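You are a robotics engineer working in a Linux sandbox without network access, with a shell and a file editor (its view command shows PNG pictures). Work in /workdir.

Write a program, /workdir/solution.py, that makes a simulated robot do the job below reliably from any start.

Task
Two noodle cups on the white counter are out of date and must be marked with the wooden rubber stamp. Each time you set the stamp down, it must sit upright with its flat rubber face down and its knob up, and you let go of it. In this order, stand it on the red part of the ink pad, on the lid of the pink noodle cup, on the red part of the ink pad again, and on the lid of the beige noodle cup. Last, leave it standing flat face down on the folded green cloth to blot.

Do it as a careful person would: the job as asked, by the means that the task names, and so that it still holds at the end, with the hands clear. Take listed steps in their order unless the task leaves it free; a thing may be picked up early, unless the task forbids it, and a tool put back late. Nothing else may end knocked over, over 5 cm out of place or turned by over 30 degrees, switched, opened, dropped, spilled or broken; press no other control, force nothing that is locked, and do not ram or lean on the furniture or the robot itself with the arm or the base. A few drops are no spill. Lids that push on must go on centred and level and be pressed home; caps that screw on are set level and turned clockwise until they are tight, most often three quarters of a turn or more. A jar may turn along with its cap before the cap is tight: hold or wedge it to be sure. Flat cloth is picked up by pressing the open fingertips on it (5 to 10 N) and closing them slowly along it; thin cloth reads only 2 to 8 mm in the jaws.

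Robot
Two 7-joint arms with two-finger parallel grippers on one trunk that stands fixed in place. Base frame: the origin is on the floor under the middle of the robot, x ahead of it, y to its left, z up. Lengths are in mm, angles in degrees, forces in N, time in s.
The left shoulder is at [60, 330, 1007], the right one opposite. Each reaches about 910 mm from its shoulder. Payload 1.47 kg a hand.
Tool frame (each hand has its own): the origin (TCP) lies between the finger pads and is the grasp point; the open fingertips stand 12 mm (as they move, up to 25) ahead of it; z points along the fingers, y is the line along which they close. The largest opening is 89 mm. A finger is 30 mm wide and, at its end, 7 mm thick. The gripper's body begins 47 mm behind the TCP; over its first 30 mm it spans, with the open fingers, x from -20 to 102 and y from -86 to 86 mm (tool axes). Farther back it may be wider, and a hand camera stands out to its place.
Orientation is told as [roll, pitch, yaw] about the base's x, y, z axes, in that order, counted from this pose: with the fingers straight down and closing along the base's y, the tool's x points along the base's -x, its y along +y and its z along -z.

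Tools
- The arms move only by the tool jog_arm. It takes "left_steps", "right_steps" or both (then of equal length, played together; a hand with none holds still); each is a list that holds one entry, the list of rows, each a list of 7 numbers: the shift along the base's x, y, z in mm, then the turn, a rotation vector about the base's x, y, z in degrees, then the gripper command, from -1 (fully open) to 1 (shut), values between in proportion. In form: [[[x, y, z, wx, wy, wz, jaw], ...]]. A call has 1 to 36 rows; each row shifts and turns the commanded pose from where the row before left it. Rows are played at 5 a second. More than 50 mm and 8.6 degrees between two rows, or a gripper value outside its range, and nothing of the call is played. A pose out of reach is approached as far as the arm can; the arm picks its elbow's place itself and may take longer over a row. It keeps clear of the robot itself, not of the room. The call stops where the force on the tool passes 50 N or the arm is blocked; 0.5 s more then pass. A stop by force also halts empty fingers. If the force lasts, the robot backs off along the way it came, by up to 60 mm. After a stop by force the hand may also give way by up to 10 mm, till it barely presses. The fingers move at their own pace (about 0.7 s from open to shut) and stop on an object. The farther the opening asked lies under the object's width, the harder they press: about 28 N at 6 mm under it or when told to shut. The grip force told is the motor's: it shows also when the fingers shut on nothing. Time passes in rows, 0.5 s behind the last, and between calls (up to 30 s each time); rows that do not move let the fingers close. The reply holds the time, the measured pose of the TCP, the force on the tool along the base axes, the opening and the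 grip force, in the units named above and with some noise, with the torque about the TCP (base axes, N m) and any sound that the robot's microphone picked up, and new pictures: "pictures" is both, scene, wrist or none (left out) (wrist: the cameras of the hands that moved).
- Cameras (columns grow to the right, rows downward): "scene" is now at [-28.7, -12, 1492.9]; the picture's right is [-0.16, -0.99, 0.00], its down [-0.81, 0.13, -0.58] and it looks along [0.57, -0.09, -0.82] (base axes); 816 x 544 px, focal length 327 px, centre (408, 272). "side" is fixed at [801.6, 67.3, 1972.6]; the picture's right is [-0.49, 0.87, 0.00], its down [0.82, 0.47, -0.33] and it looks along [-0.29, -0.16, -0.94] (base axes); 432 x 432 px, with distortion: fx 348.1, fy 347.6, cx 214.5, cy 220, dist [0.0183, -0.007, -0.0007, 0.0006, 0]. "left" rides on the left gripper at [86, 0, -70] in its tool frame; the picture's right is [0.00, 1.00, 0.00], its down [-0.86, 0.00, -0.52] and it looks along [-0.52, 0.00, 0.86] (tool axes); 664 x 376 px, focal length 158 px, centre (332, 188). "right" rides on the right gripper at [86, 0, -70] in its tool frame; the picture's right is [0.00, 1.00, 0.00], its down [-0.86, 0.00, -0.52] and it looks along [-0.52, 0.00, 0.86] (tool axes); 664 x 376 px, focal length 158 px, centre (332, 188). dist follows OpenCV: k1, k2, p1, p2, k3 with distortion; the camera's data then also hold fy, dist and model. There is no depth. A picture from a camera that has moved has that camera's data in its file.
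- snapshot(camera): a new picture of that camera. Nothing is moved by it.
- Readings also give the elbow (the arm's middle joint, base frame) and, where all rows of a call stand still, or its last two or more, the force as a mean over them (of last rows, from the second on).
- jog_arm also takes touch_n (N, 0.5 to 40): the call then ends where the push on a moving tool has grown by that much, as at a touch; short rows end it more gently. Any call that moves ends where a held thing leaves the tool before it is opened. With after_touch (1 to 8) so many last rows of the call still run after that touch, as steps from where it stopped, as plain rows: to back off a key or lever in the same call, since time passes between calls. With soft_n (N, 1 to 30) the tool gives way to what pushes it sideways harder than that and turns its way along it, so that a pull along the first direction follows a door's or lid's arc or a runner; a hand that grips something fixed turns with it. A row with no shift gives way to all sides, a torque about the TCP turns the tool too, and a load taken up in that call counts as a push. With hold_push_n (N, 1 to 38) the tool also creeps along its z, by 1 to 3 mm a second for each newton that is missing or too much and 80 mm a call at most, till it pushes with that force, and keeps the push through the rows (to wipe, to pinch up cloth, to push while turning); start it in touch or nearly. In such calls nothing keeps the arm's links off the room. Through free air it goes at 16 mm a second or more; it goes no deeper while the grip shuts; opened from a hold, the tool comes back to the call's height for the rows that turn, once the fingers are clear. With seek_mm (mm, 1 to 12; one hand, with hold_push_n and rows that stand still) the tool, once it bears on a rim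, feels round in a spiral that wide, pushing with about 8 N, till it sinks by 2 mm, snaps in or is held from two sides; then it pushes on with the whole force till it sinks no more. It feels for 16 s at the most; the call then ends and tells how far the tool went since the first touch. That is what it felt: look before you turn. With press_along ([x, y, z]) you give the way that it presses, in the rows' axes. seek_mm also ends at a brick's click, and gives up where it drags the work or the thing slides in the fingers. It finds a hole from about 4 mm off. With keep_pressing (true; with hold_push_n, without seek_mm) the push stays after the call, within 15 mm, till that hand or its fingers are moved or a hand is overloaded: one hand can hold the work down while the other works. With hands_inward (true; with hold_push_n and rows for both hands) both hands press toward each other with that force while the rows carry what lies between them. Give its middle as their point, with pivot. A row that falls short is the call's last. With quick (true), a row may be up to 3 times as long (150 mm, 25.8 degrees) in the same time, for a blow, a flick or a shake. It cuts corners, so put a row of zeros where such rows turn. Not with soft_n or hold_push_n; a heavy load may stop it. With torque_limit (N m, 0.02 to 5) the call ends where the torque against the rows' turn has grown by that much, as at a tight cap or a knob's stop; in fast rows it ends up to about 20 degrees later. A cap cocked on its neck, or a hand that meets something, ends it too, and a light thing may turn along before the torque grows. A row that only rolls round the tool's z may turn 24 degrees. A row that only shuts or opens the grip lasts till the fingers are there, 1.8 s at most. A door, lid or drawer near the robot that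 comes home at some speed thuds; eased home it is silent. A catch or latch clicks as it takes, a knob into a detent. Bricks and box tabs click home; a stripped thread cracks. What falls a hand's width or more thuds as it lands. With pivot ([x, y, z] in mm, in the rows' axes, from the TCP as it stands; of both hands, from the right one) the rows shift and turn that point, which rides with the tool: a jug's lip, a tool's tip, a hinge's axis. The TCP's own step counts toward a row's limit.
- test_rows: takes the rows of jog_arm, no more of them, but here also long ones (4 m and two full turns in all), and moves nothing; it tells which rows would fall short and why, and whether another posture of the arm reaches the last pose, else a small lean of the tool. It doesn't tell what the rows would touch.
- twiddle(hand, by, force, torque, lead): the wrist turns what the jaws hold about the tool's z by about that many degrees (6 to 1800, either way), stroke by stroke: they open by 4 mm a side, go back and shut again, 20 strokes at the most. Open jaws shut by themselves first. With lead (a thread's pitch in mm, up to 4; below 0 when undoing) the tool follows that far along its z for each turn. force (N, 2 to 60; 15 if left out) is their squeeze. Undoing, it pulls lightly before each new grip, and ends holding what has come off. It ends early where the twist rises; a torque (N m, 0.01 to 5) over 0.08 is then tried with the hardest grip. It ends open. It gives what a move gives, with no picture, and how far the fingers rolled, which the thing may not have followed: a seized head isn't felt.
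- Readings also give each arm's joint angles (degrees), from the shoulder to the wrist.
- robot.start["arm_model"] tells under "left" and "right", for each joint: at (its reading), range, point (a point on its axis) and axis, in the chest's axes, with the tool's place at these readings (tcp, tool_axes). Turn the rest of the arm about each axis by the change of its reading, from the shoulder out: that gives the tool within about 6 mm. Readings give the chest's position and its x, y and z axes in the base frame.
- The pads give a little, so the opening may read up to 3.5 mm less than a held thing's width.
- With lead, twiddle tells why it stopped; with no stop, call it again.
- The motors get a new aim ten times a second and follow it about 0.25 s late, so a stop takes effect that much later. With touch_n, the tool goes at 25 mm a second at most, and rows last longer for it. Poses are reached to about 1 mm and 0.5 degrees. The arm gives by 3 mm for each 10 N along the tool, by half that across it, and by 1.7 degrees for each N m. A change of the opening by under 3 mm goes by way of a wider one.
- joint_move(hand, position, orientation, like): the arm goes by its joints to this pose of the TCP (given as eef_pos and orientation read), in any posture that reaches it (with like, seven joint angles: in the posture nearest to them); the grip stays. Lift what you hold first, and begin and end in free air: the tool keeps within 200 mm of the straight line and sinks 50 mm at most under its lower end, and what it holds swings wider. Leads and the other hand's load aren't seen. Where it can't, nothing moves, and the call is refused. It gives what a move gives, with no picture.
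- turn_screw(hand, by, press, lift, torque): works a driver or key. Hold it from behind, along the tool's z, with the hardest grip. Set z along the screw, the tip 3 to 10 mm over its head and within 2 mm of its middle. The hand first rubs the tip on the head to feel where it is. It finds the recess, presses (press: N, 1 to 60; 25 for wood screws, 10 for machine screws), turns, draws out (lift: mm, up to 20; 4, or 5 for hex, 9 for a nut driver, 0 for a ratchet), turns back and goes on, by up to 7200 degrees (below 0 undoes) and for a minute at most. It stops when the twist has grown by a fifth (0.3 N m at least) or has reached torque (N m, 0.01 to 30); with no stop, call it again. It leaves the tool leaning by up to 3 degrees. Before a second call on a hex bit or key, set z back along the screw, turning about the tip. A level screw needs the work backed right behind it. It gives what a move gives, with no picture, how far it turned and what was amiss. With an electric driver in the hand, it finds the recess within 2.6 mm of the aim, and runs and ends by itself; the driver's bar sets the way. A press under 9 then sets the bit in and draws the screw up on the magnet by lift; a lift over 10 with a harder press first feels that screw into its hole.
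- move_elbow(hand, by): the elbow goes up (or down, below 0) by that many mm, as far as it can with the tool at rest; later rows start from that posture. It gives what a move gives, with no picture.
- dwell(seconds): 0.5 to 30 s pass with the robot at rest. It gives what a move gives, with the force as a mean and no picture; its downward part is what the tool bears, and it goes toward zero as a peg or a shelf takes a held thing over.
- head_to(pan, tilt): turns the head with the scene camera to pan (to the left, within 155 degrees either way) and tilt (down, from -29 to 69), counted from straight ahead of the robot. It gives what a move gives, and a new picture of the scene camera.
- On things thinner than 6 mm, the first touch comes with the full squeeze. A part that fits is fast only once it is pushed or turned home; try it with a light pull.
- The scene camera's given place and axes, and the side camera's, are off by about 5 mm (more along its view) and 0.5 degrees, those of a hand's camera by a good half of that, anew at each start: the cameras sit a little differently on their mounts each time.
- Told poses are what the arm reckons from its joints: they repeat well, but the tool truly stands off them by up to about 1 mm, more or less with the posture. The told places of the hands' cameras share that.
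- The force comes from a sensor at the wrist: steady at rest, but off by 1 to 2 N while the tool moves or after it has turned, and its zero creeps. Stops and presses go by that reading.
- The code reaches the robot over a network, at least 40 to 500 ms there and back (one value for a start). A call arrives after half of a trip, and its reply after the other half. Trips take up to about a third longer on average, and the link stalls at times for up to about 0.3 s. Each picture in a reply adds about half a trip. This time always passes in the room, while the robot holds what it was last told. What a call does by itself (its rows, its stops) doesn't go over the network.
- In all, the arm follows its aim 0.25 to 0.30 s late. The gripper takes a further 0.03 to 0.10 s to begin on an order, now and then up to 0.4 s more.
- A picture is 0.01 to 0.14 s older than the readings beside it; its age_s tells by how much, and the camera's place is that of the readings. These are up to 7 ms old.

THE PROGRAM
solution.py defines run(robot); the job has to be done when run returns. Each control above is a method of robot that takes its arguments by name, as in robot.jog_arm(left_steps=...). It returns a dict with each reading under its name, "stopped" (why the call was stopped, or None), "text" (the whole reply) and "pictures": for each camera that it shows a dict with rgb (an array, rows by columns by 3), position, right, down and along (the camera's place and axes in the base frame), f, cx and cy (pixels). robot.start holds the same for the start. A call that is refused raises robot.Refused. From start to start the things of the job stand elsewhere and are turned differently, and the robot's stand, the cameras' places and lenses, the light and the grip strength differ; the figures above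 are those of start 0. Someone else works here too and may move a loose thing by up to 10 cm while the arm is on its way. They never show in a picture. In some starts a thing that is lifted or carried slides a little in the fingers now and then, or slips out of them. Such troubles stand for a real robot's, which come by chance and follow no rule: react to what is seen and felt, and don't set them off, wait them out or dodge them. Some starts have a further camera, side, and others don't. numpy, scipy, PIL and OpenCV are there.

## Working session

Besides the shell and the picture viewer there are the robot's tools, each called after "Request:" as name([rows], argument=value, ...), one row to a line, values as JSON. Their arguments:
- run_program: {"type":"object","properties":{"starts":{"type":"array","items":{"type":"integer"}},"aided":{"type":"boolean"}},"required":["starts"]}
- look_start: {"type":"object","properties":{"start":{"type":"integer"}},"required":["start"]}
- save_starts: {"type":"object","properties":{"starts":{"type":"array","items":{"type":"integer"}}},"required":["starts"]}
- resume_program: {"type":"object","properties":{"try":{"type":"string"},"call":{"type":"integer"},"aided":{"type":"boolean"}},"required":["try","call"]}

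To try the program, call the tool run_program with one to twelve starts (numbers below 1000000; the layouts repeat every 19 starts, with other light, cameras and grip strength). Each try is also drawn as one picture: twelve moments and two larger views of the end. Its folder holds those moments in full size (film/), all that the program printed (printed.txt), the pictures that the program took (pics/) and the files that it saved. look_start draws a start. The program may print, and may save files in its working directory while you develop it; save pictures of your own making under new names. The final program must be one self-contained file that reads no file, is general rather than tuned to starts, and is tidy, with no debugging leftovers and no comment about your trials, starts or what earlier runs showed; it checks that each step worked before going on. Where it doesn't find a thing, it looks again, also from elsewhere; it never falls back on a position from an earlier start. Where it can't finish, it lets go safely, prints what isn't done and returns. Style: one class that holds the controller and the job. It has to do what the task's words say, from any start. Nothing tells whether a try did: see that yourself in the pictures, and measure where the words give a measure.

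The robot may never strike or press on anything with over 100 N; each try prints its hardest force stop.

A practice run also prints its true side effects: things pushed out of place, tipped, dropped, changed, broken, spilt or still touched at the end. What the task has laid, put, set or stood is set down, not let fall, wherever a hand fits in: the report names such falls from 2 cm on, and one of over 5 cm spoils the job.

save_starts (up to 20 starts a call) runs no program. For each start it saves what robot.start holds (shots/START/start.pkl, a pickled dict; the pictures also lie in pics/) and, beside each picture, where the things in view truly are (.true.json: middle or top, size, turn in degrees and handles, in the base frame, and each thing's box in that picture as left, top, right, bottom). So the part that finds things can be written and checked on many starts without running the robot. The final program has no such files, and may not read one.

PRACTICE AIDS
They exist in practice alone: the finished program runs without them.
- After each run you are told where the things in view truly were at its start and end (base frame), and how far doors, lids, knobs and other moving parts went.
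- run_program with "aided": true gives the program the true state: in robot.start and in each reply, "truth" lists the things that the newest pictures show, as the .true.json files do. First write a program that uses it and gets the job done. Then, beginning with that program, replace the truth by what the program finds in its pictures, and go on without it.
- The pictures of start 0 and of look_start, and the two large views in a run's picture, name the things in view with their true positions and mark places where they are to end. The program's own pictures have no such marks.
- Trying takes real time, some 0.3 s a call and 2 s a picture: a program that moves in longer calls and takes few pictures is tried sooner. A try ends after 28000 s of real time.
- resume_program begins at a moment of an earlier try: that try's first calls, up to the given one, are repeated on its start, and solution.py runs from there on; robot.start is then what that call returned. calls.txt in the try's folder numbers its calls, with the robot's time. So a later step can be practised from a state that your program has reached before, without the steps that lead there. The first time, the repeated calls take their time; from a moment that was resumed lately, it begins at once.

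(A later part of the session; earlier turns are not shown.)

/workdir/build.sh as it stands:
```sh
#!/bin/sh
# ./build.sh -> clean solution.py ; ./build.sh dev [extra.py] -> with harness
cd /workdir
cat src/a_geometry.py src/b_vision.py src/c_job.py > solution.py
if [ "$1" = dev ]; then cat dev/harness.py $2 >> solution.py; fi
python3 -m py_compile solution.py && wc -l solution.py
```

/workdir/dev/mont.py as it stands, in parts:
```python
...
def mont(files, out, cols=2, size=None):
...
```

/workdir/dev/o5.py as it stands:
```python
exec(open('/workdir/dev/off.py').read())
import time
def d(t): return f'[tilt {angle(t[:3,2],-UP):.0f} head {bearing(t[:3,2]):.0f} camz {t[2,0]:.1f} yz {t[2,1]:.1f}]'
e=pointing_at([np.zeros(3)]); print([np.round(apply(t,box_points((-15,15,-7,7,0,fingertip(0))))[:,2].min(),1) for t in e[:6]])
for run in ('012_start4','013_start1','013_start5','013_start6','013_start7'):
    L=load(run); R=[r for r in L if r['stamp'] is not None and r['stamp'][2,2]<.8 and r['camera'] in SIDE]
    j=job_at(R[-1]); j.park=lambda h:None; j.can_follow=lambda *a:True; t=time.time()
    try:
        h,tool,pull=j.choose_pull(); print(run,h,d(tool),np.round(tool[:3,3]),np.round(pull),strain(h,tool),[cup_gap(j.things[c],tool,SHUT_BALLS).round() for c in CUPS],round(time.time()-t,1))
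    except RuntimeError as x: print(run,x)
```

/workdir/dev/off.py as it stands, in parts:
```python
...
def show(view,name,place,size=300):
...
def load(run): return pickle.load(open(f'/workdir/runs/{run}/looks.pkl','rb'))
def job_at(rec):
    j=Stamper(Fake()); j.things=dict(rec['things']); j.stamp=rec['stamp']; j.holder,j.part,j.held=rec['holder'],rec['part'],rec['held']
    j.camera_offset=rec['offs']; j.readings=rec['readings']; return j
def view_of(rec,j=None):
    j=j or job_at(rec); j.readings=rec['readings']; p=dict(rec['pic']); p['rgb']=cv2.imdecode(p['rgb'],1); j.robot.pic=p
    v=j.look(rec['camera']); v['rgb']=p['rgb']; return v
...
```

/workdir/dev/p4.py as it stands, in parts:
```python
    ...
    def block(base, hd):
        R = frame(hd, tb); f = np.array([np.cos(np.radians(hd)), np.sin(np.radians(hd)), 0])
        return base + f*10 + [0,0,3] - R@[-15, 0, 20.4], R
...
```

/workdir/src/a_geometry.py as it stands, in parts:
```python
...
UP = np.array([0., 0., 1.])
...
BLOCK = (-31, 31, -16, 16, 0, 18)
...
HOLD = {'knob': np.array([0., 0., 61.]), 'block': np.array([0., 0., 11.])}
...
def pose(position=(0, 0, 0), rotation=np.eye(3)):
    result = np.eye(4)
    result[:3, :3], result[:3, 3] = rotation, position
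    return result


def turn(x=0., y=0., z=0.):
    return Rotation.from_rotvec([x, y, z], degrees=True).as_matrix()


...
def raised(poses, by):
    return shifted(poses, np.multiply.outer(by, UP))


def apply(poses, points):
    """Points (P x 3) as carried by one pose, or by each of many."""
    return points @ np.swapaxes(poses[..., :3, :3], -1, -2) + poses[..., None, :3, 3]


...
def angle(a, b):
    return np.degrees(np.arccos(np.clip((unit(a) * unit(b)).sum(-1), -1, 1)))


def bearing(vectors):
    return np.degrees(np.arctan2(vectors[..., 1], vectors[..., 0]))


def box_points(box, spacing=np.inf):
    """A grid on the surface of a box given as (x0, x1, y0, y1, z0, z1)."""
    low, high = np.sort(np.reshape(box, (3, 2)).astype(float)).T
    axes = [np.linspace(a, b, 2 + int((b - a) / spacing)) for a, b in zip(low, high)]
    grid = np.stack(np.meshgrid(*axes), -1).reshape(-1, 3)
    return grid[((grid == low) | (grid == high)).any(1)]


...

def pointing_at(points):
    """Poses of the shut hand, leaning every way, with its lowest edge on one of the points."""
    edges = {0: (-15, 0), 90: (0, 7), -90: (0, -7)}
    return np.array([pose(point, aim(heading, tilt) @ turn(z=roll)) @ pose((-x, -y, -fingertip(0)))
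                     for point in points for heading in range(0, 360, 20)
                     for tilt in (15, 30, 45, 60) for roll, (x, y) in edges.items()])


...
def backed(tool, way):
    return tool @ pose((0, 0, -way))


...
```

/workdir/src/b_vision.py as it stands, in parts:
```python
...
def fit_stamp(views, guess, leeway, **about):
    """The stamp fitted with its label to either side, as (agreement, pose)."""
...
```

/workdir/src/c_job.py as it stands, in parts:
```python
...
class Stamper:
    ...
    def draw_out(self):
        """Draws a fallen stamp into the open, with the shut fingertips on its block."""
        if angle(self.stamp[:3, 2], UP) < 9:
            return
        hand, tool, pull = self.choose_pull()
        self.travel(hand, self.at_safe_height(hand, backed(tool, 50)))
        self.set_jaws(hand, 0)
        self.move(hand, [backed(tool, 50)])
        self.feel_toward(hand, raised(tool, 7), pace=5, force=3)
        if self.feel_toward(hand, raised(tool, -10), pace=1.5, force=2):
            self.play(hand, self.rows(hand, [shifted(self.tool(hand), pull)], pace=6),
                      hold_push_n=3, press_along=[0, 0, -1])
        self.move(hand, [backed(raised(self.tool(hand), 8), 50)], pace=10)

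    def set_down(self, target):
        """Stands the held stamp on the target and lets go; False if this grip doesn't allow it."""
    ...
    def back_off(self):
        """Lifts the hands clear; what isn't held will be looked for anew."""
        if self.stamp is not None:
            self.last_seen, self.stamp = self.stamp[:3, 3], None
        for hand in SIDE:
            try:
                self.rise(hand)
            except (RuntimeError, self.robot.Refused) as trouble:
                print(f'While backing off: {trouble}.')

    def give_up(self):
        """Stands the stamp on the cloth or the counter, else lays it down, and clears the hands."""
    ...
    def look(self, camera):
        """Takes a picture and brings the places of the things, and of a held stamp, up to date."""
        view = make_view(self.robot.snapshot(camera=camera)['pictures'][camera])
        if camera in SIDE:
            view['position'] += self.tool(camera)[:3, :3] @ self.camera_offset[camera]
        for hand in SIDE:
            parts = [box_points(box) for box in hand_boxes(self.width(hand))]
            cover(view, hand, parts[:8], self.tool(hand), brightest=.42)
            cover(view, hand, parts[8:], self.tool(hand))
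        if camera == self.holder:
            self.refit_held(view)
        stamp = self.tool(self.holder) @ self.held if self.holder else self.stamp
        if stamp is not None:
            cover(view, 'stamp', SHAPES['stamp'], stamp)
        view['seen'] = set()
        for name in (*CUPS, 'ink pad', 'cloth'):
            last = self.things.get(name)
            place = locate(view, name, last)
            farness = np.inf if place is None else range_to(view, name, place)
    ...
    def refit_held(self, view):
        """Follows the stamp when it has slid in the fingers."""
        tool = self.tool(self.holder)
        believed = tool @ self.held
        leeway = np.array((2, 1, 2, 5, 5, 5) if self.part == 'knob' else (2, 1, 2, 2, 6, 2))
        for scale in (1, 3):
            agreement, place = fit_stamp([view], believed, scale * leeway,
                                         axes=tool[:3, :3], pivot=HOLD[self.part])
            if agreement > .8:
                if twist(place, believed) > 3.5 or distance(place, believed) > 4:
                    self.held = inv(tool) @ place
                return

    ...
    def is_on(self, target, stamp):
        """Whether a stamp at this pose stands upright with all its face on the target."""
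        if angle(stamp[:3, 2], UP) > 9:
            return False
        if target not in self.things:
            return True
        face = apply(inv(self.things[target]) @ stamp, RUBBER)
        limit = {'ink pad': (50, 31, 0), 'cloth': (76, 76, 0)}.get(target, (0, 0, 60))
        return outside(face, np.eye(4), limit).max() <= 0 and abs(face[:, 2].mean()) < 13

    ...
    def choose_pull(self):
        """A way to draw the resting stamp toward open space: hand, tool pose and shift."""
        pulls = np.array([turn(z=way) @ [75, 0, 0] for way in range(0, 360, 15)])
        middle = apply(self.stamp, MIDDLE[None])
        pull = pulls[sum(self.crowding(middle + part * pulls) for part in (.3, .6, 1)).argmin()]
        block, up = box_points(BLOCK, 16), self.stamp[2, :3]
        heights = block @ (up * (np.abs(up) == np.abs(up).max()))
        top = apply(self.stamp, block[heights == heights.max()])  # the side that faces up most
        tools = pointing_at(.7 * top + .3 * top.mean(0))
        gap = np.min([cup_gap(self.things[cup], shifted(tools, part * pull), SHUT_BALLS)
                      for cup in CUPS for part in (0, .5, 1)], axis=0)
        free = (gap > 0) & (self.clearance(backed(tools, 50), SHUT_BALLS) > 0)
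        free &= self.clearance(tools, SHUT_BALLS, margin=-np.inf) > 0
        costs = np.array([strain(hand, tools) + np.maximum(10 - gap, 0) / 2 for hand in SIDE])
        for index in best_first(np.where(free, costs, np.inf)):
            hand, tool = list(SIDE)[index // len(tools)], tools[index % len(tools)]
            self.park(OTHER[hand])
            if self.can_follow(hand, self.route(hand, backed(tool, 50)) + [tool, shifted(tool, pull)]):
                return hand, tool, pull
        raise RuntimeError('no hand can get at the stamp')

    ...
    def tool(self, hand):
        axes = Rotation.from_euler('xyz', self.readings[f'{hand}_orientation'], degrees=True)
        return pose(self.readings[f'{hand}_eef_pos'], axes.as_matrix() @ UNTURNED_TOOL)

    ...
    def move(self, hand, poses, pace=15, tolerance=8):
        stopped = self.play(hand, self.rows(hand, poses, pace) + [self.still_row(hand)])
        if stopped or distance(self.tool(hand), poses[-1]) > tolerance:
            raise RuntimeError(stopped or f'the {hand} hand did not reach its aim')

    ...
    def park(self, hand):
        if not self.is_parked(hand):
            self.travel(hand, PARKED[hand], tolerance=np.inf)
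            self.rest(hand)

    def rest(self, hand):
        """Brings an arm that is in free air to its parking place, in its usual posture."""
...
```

```bash
cd /workdir; cut -c1-200 runs/015_start6/out.txt | sed -n 3,40p
```

```text
  91.4 #7 look ['scene'] beig clot ink  pink ERR ink pad 14 ERR pink cup 16 ERR beige cup 15 ERR cloth 23 cpu 0.3
  91.4 #8 look ['scene'] beig clot ink  pink ERR ink pad 14 ERR pink cup 16 ERR beige cup 15 ERR cloth 23 cpu 0.1
  96.9 #11 look ['right'] beig clot ink  pink ERR cloth 23 cpu 0.1
  98.9 #14 look ['right'] beig clot ink  pink ERR cloth 23 cpu 0.1
 102.4 #17 look ['right'] clot pink ERR cloth 23 cpu 0.1
 104.3 #20 look ['right'] clot pink ERR cloth 9 cpu 0.1
 104.3 #20 inspect [] True | knob [782. -39. 816.] tilt 90 yaw -68 err [-2. -1.  0.] true tilt 89 yaw 112.0 cpu 2.2
 found [763.0, -46.0, 816.0] tilt 89 err [-2. -1.  0.] axis err 1 est tilt 90
 104.3 #20 choose_grip ['ink pad']  cpu 3.7
 104.3 #21 choose_pull [] right tilt 30 head 40 at [739. -68. 861.] pull [-19. -72.   0.] cpu 0.5
 125.6 #28 draw_out []  cpu 0.5
On the way to the ink pad: no hand could take the stamp where it was.
 127.9 #30 look ['right'] beig clot ink  pink ERR cloth 9 cpu 0.1
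 130.5 #33 look ['right'] beig clot ink  pink ERR cloth 9 cpu 0.1
 132.8 #36 look ['right'] beig ink  pink cpu 0.1
 136.7 #39 look ['right'] beig clot pink ERR cloth 9 cpu 0.1
 138.7 #42 look ['right'] beig pink cpu 0.1
 138.7 #42 inspect [] True | knob [ 763. -110.  816.] tilt 90 yaw -68 err [-2. -1.  0.] true tilt 89 yaw 112.0 cpu 2.5
 found [744.0, -117.0, 816.0] tilt 89 err [-2. -1.  0.] axis err 1 est tilt 90
 138.7 #43 choose_grip ['ink pad'] right block tilt 12 head 22 strain 0.4 cam 0.2 cpu 1.2
 144.1 #46 look ['right'] beig cpu 0.1
 144.1 #46 watch_stamp ['right']  | knob [ 764. -110.  816.] tilt 90 yaw -68 err [-1. -1.  0.] true tilt 89 yaw 112.0 cpu 0.1
 148.2 #49 look ['right']  cpu 0.1
 148.2 #49 watch_stamp ['right']  | knob [ 764. -110.  816.] tilt 90 yaw -68 err [-1. -1.  0.] true tilt 89 yaw 112.0 cpu 0.2
 151.5 #51 take_hold ['right', 'block']  | knob [ 764. -110.  816.] tilt 90 yaw -68 err [-1.  0.  0.] true tilt 89 yaw 112.0 w 62.1 F [-0.1, 0.0, 0.0] j [ -1.  45.  24.  82. -22.  45.   7.] cpu 0.0
 153.8 #53 look ['scene'] beig clot ink  pink ERR cloth 9 | knob [ 764. -110.  953.] tilt 90 yaw -68 err [-1. -0.  0.] true tilt 89 yaw 112.0 cpu 0.1
 153.8 #53 choose_spot ['ink pad'] None cpu 0.0
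 153.8 #53 set_down ['ink pad'] False cpu 0.0
 163.4 #59 look ['right'] clot pink | knob [695.  84. 991.] tilt 49 yaw -60 err [ 10.   5. -10.] true tilt 34 yaw 120.0 cpu 0.1
 163.4 #60 look ['left'] clot ink  pink | knob [695.  84. 991.] tilt 49 yaw -60 err [ 10.   5. -10.] true tilt 34 yaw 120.0 cpu 0.1
 170.1 #63 take_hold ['left', 'knob']  | knob [ 686.   78. 1001.] tilt 36 yaw -60 err [ 1. -1. -0.] true tilt 34 yaw 120.0 w 31.2 F [0.1, 0.1, 0.0] j [14. 33.  5. 68. 12. 70. 20.] cpu 0.0
 181.1 #67 rest ['right']  cpu 0.0
 181.1 #67 pass_on ['ink pad'] True cpu 1.1
 181.1 #68 choose_spot ['ink pad'] [-0. -0.] cpu 0.0
 185.1 #70 look ['left'] beig pink | knob [ 542. -178.  999.] tilt 0 yaw -97 err [ 0. -1. -0.] true tilt 3 yaw 83.0 cpu 0.2
 187.5 #72 look ['left'] ink  | knob [ 542. -178.  891.] tilt 0 yaw -97 err [ 1. -1. -1.] true tilt 3 yaw 83.0 cpu 0.3
 192.5 #74 touch_down ['left']  | knob [ 544. -182.  875.] tilt 0 yaw -98 w 31.2 F [-0.1, 0.3, 0.7] j [ 44.  32.   2. 102. -27.  12.  32.] cpu 0.0
 192.5 #75 look ['left'] ink  | knob [ 544. -182.  875.] tilt 0 yaw -98 err [ 0. -2. -0.] true tilt 2 yaw 82.0 cpu 0.2
```

Request:
resume_program(try="013_start1", call=62, aided=true)

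```text
start 1: the program ran to its end; ended at 251 s after 114 calls; force stops 0; side effects: stamp tipped; stamp was dropped, not set down; rubber stamp was let fall 15 cm into its place; picture: runs/016_start1/film.png
truly, at the start (base frame, mm): rubber stamp middle [602.0, -30.0, 839.0], turned 119.0 degrees; ink pad top [714.0, -145.0, 814.0], turned -86.0 degrees; prawn noodle cup middle [716.0, 35.0, 856.0], turned -178.0 degrees; mushroom noodle cup middle [736.0, -309.0, 856.0], turned -118.0 degrees; folded cleaning cloth middle [665.0, 257.0, 810.0], turned -153.0 degrees
truly, at the end (base frame, mm): rubber stamp middle [743.0, -243.0, 816.0], turned -110.0 degrees; ink pad top [714.0, -143.0, 814.0], turned -87.0 degrees; prawn noodle cup middle [716.0, 35.0, 856.0], turned -178.0 degrees; mushroom noodle cup middle [736.0, -312.0, 856.0], turned -116.0 degrees; folded cleaning cloth middle [665.0, 257.0, 810.0], turned -153.0 degrees
truly, parts that move: biscuit price key slides from 0 (shut) to 2 (open) mm: -0 at the start, -0 to -0 on the way, -0 at the end; rusk price key slides from 0 (shut) to 2 (open) mm: -0 at the start, -0 to -0 on the way, -0 at the end; left counter drawer slides from 0 (shut) to 380 (open) mm: 0 at the start, 0 to 0 on the way, 0 at the end; shop scale tare button slides from 0 (shut) to 2 (open) mm: -0 at the start, -0 to -0 on the way, -0 at the end; sweets price key slides from 0 (shut) to 2 (open) mm: -0 at the start, -0 to -0 on the way, -0 at the end; print key slides from 0 (shut) to 2 (open) mm: -0 at the start, -0 to -0 on the way, -0 at the end; printer lid turns from 0 (shut) to 105 (open) degrees: -0 at the start, -0 to -0 on the way, -0 at the end
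>ink pad: no hand could take the stamp where it was.
>ink pad: no hand could take the stamp where it was.
>ink pad: no hand could take the stamp where it was.
>ink pad: no hand could take the stamp where it was.
Stopped: drill: stuck. Not done: standing the stamp on the ink pad
```

Request:
resume_program(try="013_start7", call=230, aided=true)

```text
start 7: the program ran to its end; ended at 417 s after 66 calls; force stops 0; side effects: none; picture: runs/017_start7/film.png
truly, at the start (base frame, mm): rubber stamp middle [671.0, 10.0, 839.0], turned -109.0 degrees; ink pad top [631.0, -221.0, 814.0], turned 114.0 degrees; prawn noodle cup middle [780.0, 70.0, 856.0], turned -90.0 degrees; mushroom noodle cup middle [736.0, -470.0, 856.0], turned 175.0 degrees; folded cleaning cloth middle [607.0, 326.0, 810.0], turned -16.0 degrees; ink pad middle [598.0, -236.0, 808.0], turned 114.0 degrees
truly, at the end (base frame, mm): rubber stamp middle [632.0, -223.0, 853.0], turned -64.0 degrees; ink pad top [631.0, -221.0, 814.0], turned 115.0 degrees; prawn noodle cup middle [780.0, 70.0, 856.0], turned -90.0 degrees; mushroom noodle cup middle [736.0, -470.0, 856.0], turned 175.0 degrees; folded cleaning cloth middle [607.0, 326.0, 810.0], turned -16.0 degrees
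truly, parts that move: biscuit price key slides from 0 (shut) to 2 (open) mm: -0 at the start, -0 to -0 on the way, -0 at the end; rusk price key slides from 0 (shut) to 2 (open) mm: -0 at the start, -0 to -0 on the way, -0 at the end; sweets price key slides from 0 (shut) to 2 (open) mm: -0 at the start, -0 to -0 on the way, -0 at the end; print key slides from 0 (shut) to 2 (open) mm: -0 at the start, -0 to -0 on the way, -0 at the end; shop scale tare button slides from 0 (shut) to 2 (open) mm: -0 at the start, -0 to -0 on the way, -0 at the end; left counter drawer slides from 0 (shut) to 380 (open) mm: 0 at the start, 0 to 0 on the way, 0 at the end; printer lid turns from 0 (shut) to 105 (open) degrees: -0 at the start, -0 to -0 on the way, -0 at the end; right counter drawer slides from 0 (shut) to 380 (open) mm: 0 at the start, 0 to 0 on the way, 0 at the end
Both cups are stamped and the stamp stands on the cloth.
```

Request:
resume_program(try="012_start4", call=337, aided=true)

```text
start 4: the program ran to its end; ended at 596 s after 187 calls; force stops 0; side effects: stamp tipped; stamp was dropped, not set down; picture: runs/018_start4/film.png
truly, at the start (base frame, mm): rubber stamp middle [653.0, 25.0, 839.0], turned 80.0 degrees; ink pad top [659.0, -209.0, 814.0], turned 91.0 degrees; prawn noodle cup middle [760.0, -33.0, 856.0], turned 93.0 degrees; mushroom noodle cup middle [649.0, -354.0, 856.0], turned 82.0 degrees; folded cleaning cloth middle [690.0, 185.0, 810.0], turned -110.0 degrees
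truly, at the end (base frame, mm): rubber stamp middle [724.0, -322.0, 816.0], turned 11.0 degrees; ink pad top [659.0, -209.0, 814.0], turned 91.0 degrees; prawn noodle cup middle [760.0, -33.0, 856.0], turned 93.0 degrees; mushroom noodle cup middle [649.0, -355.0, 856.0], turned 82.0 degrees; folded cleaning cloth middle [690.0, 185.0, 810.0], turned -110.0 degrees
truly, parts that move: biscuit price key slides from 0 (shut) to 2 (open) mm: -0 at the start, -0 to -0 on the way, -0 at the end; shop scale tare button slides from 0 (shut) to 2 (open) mm: -0 at the start, -0 to -0 on the way, -0 at the end; rusk price key slides from 0 (shut) to 2 (open) mm: -0 at the start, -0 to -0 on the way, -0 at the end; sweets price key slides from 0 (shut) to 2 (open) mm: -0 at the start, -0 to -0 on the way, -0 at the end; print key slides from 0 (shut) to 2 (open) mm: -0 at the start, -0 to -0 on the way, -0 at the end; left counter drawer slides from 0 (shut) to 380 (open) mm: 0 at the start, 0 to 0 on the way, 0 at the end; printer lid turns from 0 (shut) to 105 (open) degrees: -0 at the start, -0 to -0 on the way, -0 at the end; scan key slides from 0 (shut) to 2 (open) mm: -0 at the start, -0 to -0 on the way, -0 at the end
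>ink pad: no hand could take the stamp where it was.
>ink pad: no hand can get at the stamp.
>ink pad: no hand can get at the stamp.
MISSED [704.0, -310.0, 823.0] 110 142
>ink pad: no hand could take the stamp where it was.
While backing off: the right hand did not reach its aim.
Stopped: drill: stuck. Not done: standing the stamp on the ink pad
```

```bash
cd /workdir; grep -v " look " runs/016_start1/out.txt | cut -c1-220 | head -24; echo; grep -v " look " runs/017_start7/out.txt | cut -c1-200 | head -16; echo; grep -v " look " runs/018_start4/out.txt | cut -c1-220 | head -60
```

```text
  78.8 #1 rest ['left']  cpu 0.0
  81.8 #4 rest ['right']  cpu 0.0
  97.2 #20 inspect [] True | knob [ 761. -250.  816.] tilt 90 yaw -110 err [-1. -1.  0.] true tilt 89 yaw -110.0 cpu 4.1
 found [742.0, -242.0, 816.0] tilt 89 err [-1. -1.  0.] axis err 1 est tilt 90
  97.2 #20 choose_grip ['ink pad']  cpu 2.3
  97.2 #21 choose_pull [] right tilt 45 head -20 at [ 708. -207.  860.] pull [-75.   0.   0.] cpu 0.6
 116.7 #28 draw_out []  cpu 0.6
On the way to the ink pad: no hand could take the stamp where it was.
 132.7 #42 inspect [] True | knob [ 761. -250.  816.] tilt 90 yaw -110 err [-2.  0.  0.] true tilt 89 yaw -111.0 cpu 2.8
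 found [742.0, -242.0, 816.0] tilt 89 err [-2.  0.  0.] axis err 1 est tilt 90
 132.7 #42 choose_grip ['ink pad']  cpu 2.0
 132.7 #43 choose_pull [] right tilt 45 head -20 at [ 708. -207.  860.] pull [-75.   0.   0.] cpu 0.5
 152.8 #50 draw_out []  cpu 0.5
On the way to the ink pad: no hand could take the stamp where it was.
 167.7 #64 inspect [] True | knob [ 762. -251.  816.] tilt 90 yaw -110 err [-1. -1.  0.] true tilt 89 yaw -111.0 cpu 2.7
 found [743.0, -243.0, 816.0] tilt 89 err [-1. -1.  0.] axis err 1 est tilt 90
 167.7 #64 choose_grip ['ink pad']  cpu 2.1
 167.7 #65 choose_pull [] right tilt 45 head -20 at [ 709. -208.  860.] pull [-75.   0.   0.] cpu 0.5
 187.0 #72 draw_out []  cpu 0.5
On the way to the ink pad: no hand could take the stamp where it was.
 201.6 #86 inspect [] True | knob [ 762. -250.  816.] tilt 90 yaw -110 err [-1. -0.  0.] true tilt 89 yaw -110.0 cpu 3.1
 found [743.0, -243.0, 816.0] tilt 89 err [-1. -0.  0.] axis err 0 est tilt 90
 201.6 #86 choose_grip ['ink pad']  cpu 2.4
 201.6 #87 choose_pull [] right tilt 45 head -20 at [ 708. -208.  860.] pull [-75.   0.   0.] cpu 0.5

 327.5 #2 rest ['left']  cpu 0.0
 333.3 #5 rest ['right']  cpu 0.0
 347.6 #21 inspect [] True | knob [ 786. -165.  816.] tilt 90 yaw -121 err [-1. -1.  0.] true tilt 89 yaw -121.0 cpu 2.7
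 found [768.0, -152.0, 816.0] tilt 89 err [-1. -1.  0.] axis err 1 est tilt 90
 347.6 #22 choose_grip ['ink pad'] right block tilt 24 head -31 strain 1.1 cam 0.4 cpu 1.2
 354.5 #25 watch_stamp ['right']  | knob [ 786. -165.  816.] tilt 90 yaw -121 err [-1. -1.  0.] true tilt 89 yaw -121.0 cpu 0.2
 358.7 #28 watch_stamp ['right']  | knob [ 786. -164.  816.] tilt 90 yaw -121 err [-1. -0.  0.] true tilt 89 yaw -121.0 cpu 0.2
 362.1 #30 take_hold ['right', 'block']  | knob [ 786. -164.  816.] tilt 90 yaw -121 err [-1. -0.  0.] true tilt 89 yaw -121.0 w 62.1 F [0.2, 0.0, 0.1] j [ 39.  49. -27.  80.   0.  40.  55.] cpu 0.0
 364.4 #32 choose_spot ['ink pad'] None cpu 0.0
 364.4 #32 set_down ['ink pad'] False cpu 0.0
    test: left hand would fall short: row 3 (row 3: the arm is stretched; short by 9.0 mm and 1.0 degrees; another posture of the arm reaches the last pose)
 382.1 #45 take_hold ['left', 'knob']  | knob [ 696.   84. 1059.] tilt 35 yaw -30 err [0. 1. 1.] true tilt 34 yaw -30.0 w 30.7 F [0.5, 1.5, 0.0] j [ 20.  19.  -8.  89.  44.  50. -14.] cpu 0.0
 395.2 #49 rest ['right']  cpu 0.0
 395.2 #49 pass_on ['ink pad'] True cpu 0.9
 395.2 #50 choose_spot ['ink pad'] [0. 0.] cpu 0.0
 406.0 #56 touch_down ['left']  | knob [ 630. -223.  875.] tilt 0 yaw -65 w 30.7 F [0.2, -0.3, 0.7] j [ 47.  49.  -4.  74.  16.  22. -17.] cpu 0.0

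 379.6 #2 rest ['left']  cpu 0.0
 382.0 #5 rest ['right']  cpu 0.0
 390.3 #15 inspect [] False cpu 1.7
 402.9 #27 inspect [] False cpu 1.2
 418.2 #42 inspect [] True | knob [ 709. -306.  811.] tilt 124 yaw 131 err [ 2. -2. -5.] true tilt 125 yaw -55.0 cpu 3.6
 found [694.0, -292.0, 828.0] tilt 125 err [ 2. -2. -5.] axis err 2 est tilt 124
 418.2 #42 choose_grip ['ink pad']  cpu 2.2
 418.2 #43 choose_pull [] right tilt 30 head -60 at [ 688. -275.  895.] pull [ 72. -19.   0.] cpu 0.5
 438.0 #50 draw_out []  cpu 0.5
On the way to the ink pad: no hand could take the stamp where it was.
 445.7 #58 inspect [] False cpu 2.3
 451.4 #60 rest ['right']  cpu 0.0
 466.6 #76 inspect [] True | knob [ 720. -323.  815.] tilt 110 yaw 140 err [-1. -1. -1.] true tilt 110 yaw -17.0 cpu 3.1
 found [704.0, -310.0, 823.0] tilt 110 err [-1. -1. -1.] axis err 5 est tilt 110
 466.6 #76 choose_grip ['ink pad']  cpu 1.8
On the way to the ink pad: no hand can get at the stamp.
 483.4 #90 inspect [] True | knob [ 720. -323.  815.] tilt 110 yaw 140 err [-1. -1. -1.] true tilt 110 yaw -17.0 cpu 3.4
 found [704.0, -310.0, 823.0] tilt 110 err [-1. -1. -1.] axis err 5 est tilt 110
 483.4 #90 choose_grip ['ink pad']  cpu 1.8
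On the way to the ink pad: no hand can get at the stamp.
 493.8 #98 inspect [] False cpu 1.8
 499.1 #100 rest ['right']  cpu 0.0
 509.2 #110 inspect [] False cpu 1.7
 525.7 #121 rest ['right']  cpu 0.0
 533.5 #130 inspect [] False cpu 0.4
 542.4 #142 inspect [] False cpu 2.3
MISSED [704.0, -310.0, 823.0] 110 142
 542.4 #142 choose_grip ['ink pad']  cpu 1.4
 548.9 #144 rest ['left']  cpu 0.0
 548.9 #145 choose_pull [] right tilt 45 head -80 at [ 690. -272.  885.] pull [75.  0.  0.] cpu 0.3
 565.7 #152 draw_out []  cpu 0.3
On the way to the ink pad: no hand could take the stamp where it was.
While backing off: the right hand did not reach its aim.
    test: right hand would fall short: row 1, 2 (row 1: the arm is stretched; short by 104.0 mm and 0.0 degrees; another posture of the arm reaches the last pose)
    test: right hand would fall short: row 1 (row 1: the arm is stretched; short by 104.0 mm and 0.0 degrees; another posture of the arm reaches the last pose)
    test: right hand would fall short: row 1 (row 1: the arm is stretched; short by 104.0 mm and 0.0 degrees; another posture of the arm reaches the last pose)
    test: right hand would fall short: row 1 (row 1: the arm is stretched; short by 104.0 mm and 0.0 degrees; another posture of the arm reaches the last pose)
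    test: right hand would fall short: row 1 (row 1: the arm is stretched; short by 104.0 mm and 0.0 degrees; another posture of the arm reaches the last pose)
    test: right hand would fall short: row 1 (row 1: the arm is stretched; short by 104.0 mm and 0.0 degrees; another posture of the arm reaches the last pose)
    test: right hand would fall short: row 1, 2 (row 1: the arm is stretched; short by 104.0 mm and 0.0 degrees; another posture of the arm reaches the last pose)
    test: right hand would fall short: row 1 (row 1: the arm is stretched; short by 104.0 mm and 0.0 degrees; another posture of the arm reaches the last pose)
    test: right hand would fall short: row 1 (row 1: the arm is stretched; short by 104.0 mm and 0.0 degrees; another posture of the arm reaches the last pose)
    test: right hand would fall short: row 1 (row 1: the arm is stretched; short by 104.0 mm and 0.0 degrees; another posture of the arm reaches the last pose)
    test: right hand would fall short: row 1 (row 1: the arm is stretched; short by 104.0 mm and 0.0 degrees; another posture of the arm reaches the last pose)
    test: right hand would fall short: row 1 (row 1: the arm is stretched; short by 104.0 mm and 0.0 degrees; another posture of the arm reaches the last pose)
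 566.8 #166 inspect [] False cpu 0.1
 574.0 #168 rest ['right']  cpu 0.0
 586.4 #181 inspect [] True | knob [ 728. -344.  816.] tilt 90 yaw -169 err [ 0. -1.  0.] true tilt 89 yaw 11.0 cpu 2.8
 found [724.0, -322.0, 816.0] tilt 89 err [ 0. -1.  0.] axis err 0 est tilt 90
 586.4 #181 choose_grip ['ink pad']  cpu 1.4
 595.5 #184 rest ['right']  cpu 0.0
Stopped: drill: stuck. Not done: standing the stamp on the ink pad
offsets {'left': array([1.5, 0.6, 0.9]), 'right': array([ 0.1, -3.3,  3.9])}
```

```bash
cd /workdir; cat > dev/o6.py <<'E'
exec(open('/workdir/dev/off.py').read())
ims=[]
for run in ('013_start5','013_start7','015_start6','017_start7'):
    for r in load(run):
        if r['holder']==r['camera'] and r['part']=='block':
            j=job_at(r); tool=j.tool(j.holder); b=tool@j.held; v=view_of(r,j); a=tool@j.held; t=r['truth']['rubber stamp']
            k=lambda P:np.round(apply(P,HOLD['knob'][None])[0]-t['handles'][0])
            print(run,r['n'],'before',k(b),'after',k(a))
            if len(ims)<16:
                pl=v['plain'].copy(); v['plain'][:]=0
                ims+=[show(v,'stamp',b),show(v,'stamp',a)]; v['plain']=pl; ims+=[show(v,'stamp',b),show(v,'stamp',b@pose(rotation=turn(z=180)))]
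mont(ims,'/workdir/my/m.png',4)
E
python3 dev/o6.py
```

```text
013_start5 102 before [-1.  0. -1.] after [ 6.  5. -6.]
013_start5 206 before [-0. -0. -1.] after [-0. -0. -1.]
013_start7 59 before [-0.  0.  0.] after [-0.  0.  0.]
013_start7 181 before [-0. -1. -1.] after [-0. -1. -1.]
015_start6 59 before [-0. -0. -0.] after [ 10.   5. -10.]
017_start7 41 before [-0. -1. -1.] after [-0. -1. -1.]
```

View /workdir/my/m.png

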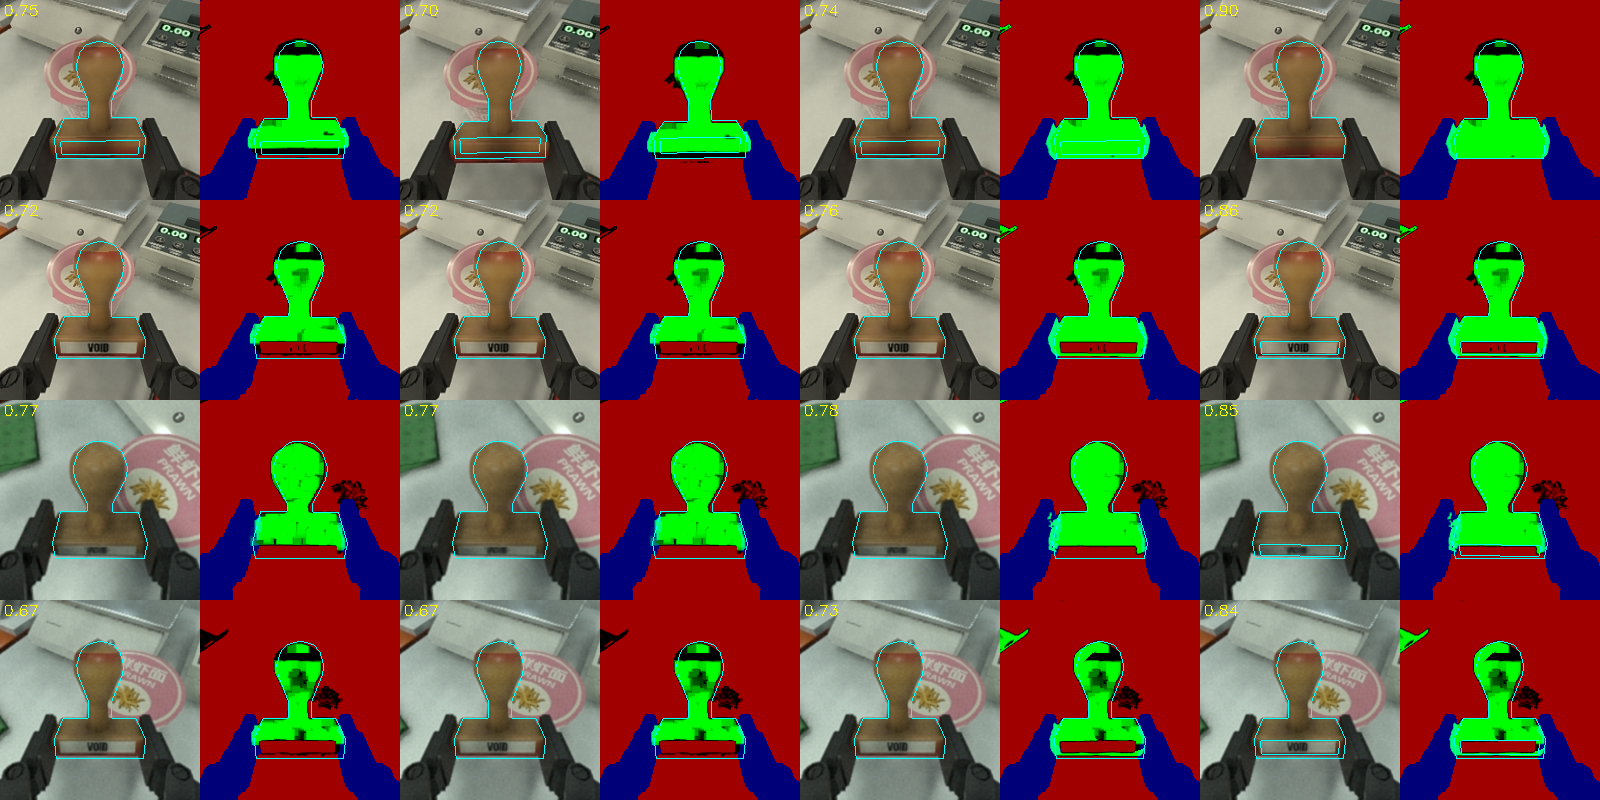

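```bash
cd /workdir; cat > dev/o7.py <<'E'
exec(open('/workdir/dev/off.py').read())
import glob
res={0:[],1:[]}
for f in sorted(glob.glob('/workdir/runs/01[2357]*/looks.pkl')):
    for r in load(f.split('/')[-2]):
        if r['holder']==r['camera'] and r['part']=='knob':
            j=job_at(r); tool=j.tool(j.holder); b=tool@j.held; v=view_of(r,j); t=r['truth']['rubber stamp']; pl=v['plain'].copy()
            if t['tilt']>12: continue
            row=[]
            for m in (0,1):
                v['plain']=pl*m
                a,p=fit_stamp([v],b,(2,1,2,5,5,5),axes=tool[:3,:3],pivot=HOLD['knob'])
                dy=(bearing(p[:,0])-t['yaw']+90)%180-90
                res[m].append((a,angle(p[:3,2],UP),t['tilt'],dy,*(apply(p,np.array([[0,0,39.]]))[0]-t['centre'])))
            print(f.split('/')[-2],r['n'],np.round(res[0][-1],1),np.round(res[1][-1],1)) if max(abs(res[m][-1][1]-t['tilt']) for m in (0,1))>3 or t['tilt']>2 else 0
for m in res:
    a=np.array(res[m]); print(m,len(a),'agree',np.percentile(a[:,0],[0,10,50]),'tilt err',np.percentile(np.abs(a[:,1]-a[:,2]),[50,90,100]),'yaw',np.percentile(np.abs(a[:,3]),[50,90,100]),'pos',a[:,4:].mean(0),a[:,4:].std(0))
E
python3 dev/o7.py
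```

```text
013_start5 28 [ 0.8  5.6  0.   2.3 -4.5  0.1 12.3] [ 0.8  5.6  0.   2.3 -4.5  0.1 12.3]
013_start5 69 [ 1.   4.7  3.  -0.9 -1.2  0.9  0.9] [ 1.   4.5  3.  -0.7 -1.1  1.2  1.1]
013_start6 32 [ 0.9  4.2  0.  -1.1  2.5 -0.7 12.4] [ 0.9  1.9  0.  -0.9  2.4 -0.2 12.7]
015_start6 70 [ 0.9  2.5  3.  -1.9 -1.3 -1.2 -0.1] [ 0.9  2.8  3.  -2.9 -1.8 -0.8  0.7]
015_start6 72 [ 1.   2.4  3.  -0.4 -0.5 -0.3  0.3] [ 1.   2.5  3.  -0.5 -0.7 -0.3  0.9]
0 42 agree [0.78 0.95 0.97] tilt err [1.29 2.35 5.6 ] yaw [0.68 1.93 2.8 ] pos [-0.84 -0.44  1.01] [1.03 1.04 2.93]
1 42 agree [0.78 0.94 0.98] tilt err [1.07 1.88 5.6 ] yaw [0.59 2.07 2.93] pos [-0.88 -0.38  1.4 ] [1.04 1.08 2.86]
```

```bash
cd /workdir; python3 - <<'E'
def sub(s,a,b):
    assert s.count(a)==1,(s.count(a),a); return s.replace(a,b)
p='src/c_job.py'; s=open(p).read()
s=sub(s,'''        if camera == self.holder:
''','''        if camera == self.holder and self.part == 'knob':
''')
s=sub(s,'''        leeway = np.array((2, 1, 2, 5, 5, 5) if self.part == 'knob' else (2, 1, 2, 2, 6, 2))
        for scale in (1, 3):
            agreement, place = fit_stamp([view], believed, scale * leeway,
                                         axes=tool[:3, :3], pivot=HOLD[self.part])
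''','''        for scale in (1, 3):
            agreement, place = fit_stamp([view], believed, scale * np.array((2, 1, 2, 5, 5, 5)),
                                         axes=tool[:3, :3], pivot=HOLD['knob'])
''')
s=sub(s,"abs(face[:, 2].mean()) < 13","abs(face[:, 2].mean()) < 18")
s=sub(s,'''        block, up = box_points(BLOCK, 16), self.stamp[2, :3]
        heights = block @ (up * (np.abs(up) == np.abs(up).max()))
        top = apply(self.stamp, block[heights == heights.max()])  # the side that faces up most
        tools = pointing_at(.7 * top + .3 * top.mean(0))
''','''        tools = pointing_at(upper_side(self.stamp))
''')
s=sub(s,'''                print(f'While backing off: {trouble}.')
''','''                print(f'While backing off: {trouble}.')
                self.rest(hand)
''') if False else s
s=sub(s,'''        self.move(hand, [backed(raised(self.tool(hand), 8), 50)], pace=10)
''','''        self.move(hand, [backed(raised(self.tool(hand), 8), 50)], pace=10)
        self.park(hand)
''')
open(p,'w').write(s)
p='src/a_geometry.py'; s=open(p).read()
s=sub(s,'''def pointing_at(''','''def upper_side(stamp):
    """Points on that side of the block which faces up most, 8 mm or more from its edges."""
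    up = stamp[2, :3]
    normal = np.sign(up) * (np.abs(up) == np.abs(up).max())
    core = box_points(np.add(BLOCK, (8, -8) * 3), 16)
    heights = core @ normal
    return apply(stamp, core[heights == heights.max()] + 8 * normal)


def pointing_at(''')
open(p,'w').write(s)
E
python3 dev/o5.py; ./build.sh
```

```text
[np.float64(0.0), np.float64(0.0), np.float64(0.0), np.float64(0.0), np.float64(-0.0), np.float64(-0.0)]
012_start4 left [tilt 45 head -60 camz 0.7 yz 0.0] [ 670. -257.  870.] [75.  0.  0.] 1.8131878129195609 [np.float64(34.0), np.float64(13.0)] 0.3
013_start1 left [tilt 60 head -40 camz 0.9 yz 0.0] [ 704. -216.  857.] [-75.   0.   0.] 1.1762860672667286 [np.float64(13.0), np.float64(11.0)] 0.2
013_start5 right [tilt 30 head 40 camz 0.5 yz 0.0] [624. 144. 861.] [-53.  53.   0.] 0.004376598882903549 [np.float64(15.0), np.float64(204.0)] 0.2
013_start6 right [tilt 30 head 40 camz 0.5 yz 0.0] [744. -77. 861.] [-19. -72.   0.] 0.18593350776564177 [np.float64(13.0), np.float64(63.0)] 0.2
013_start7 no hand can get at the stamp
1235 solution.py
```

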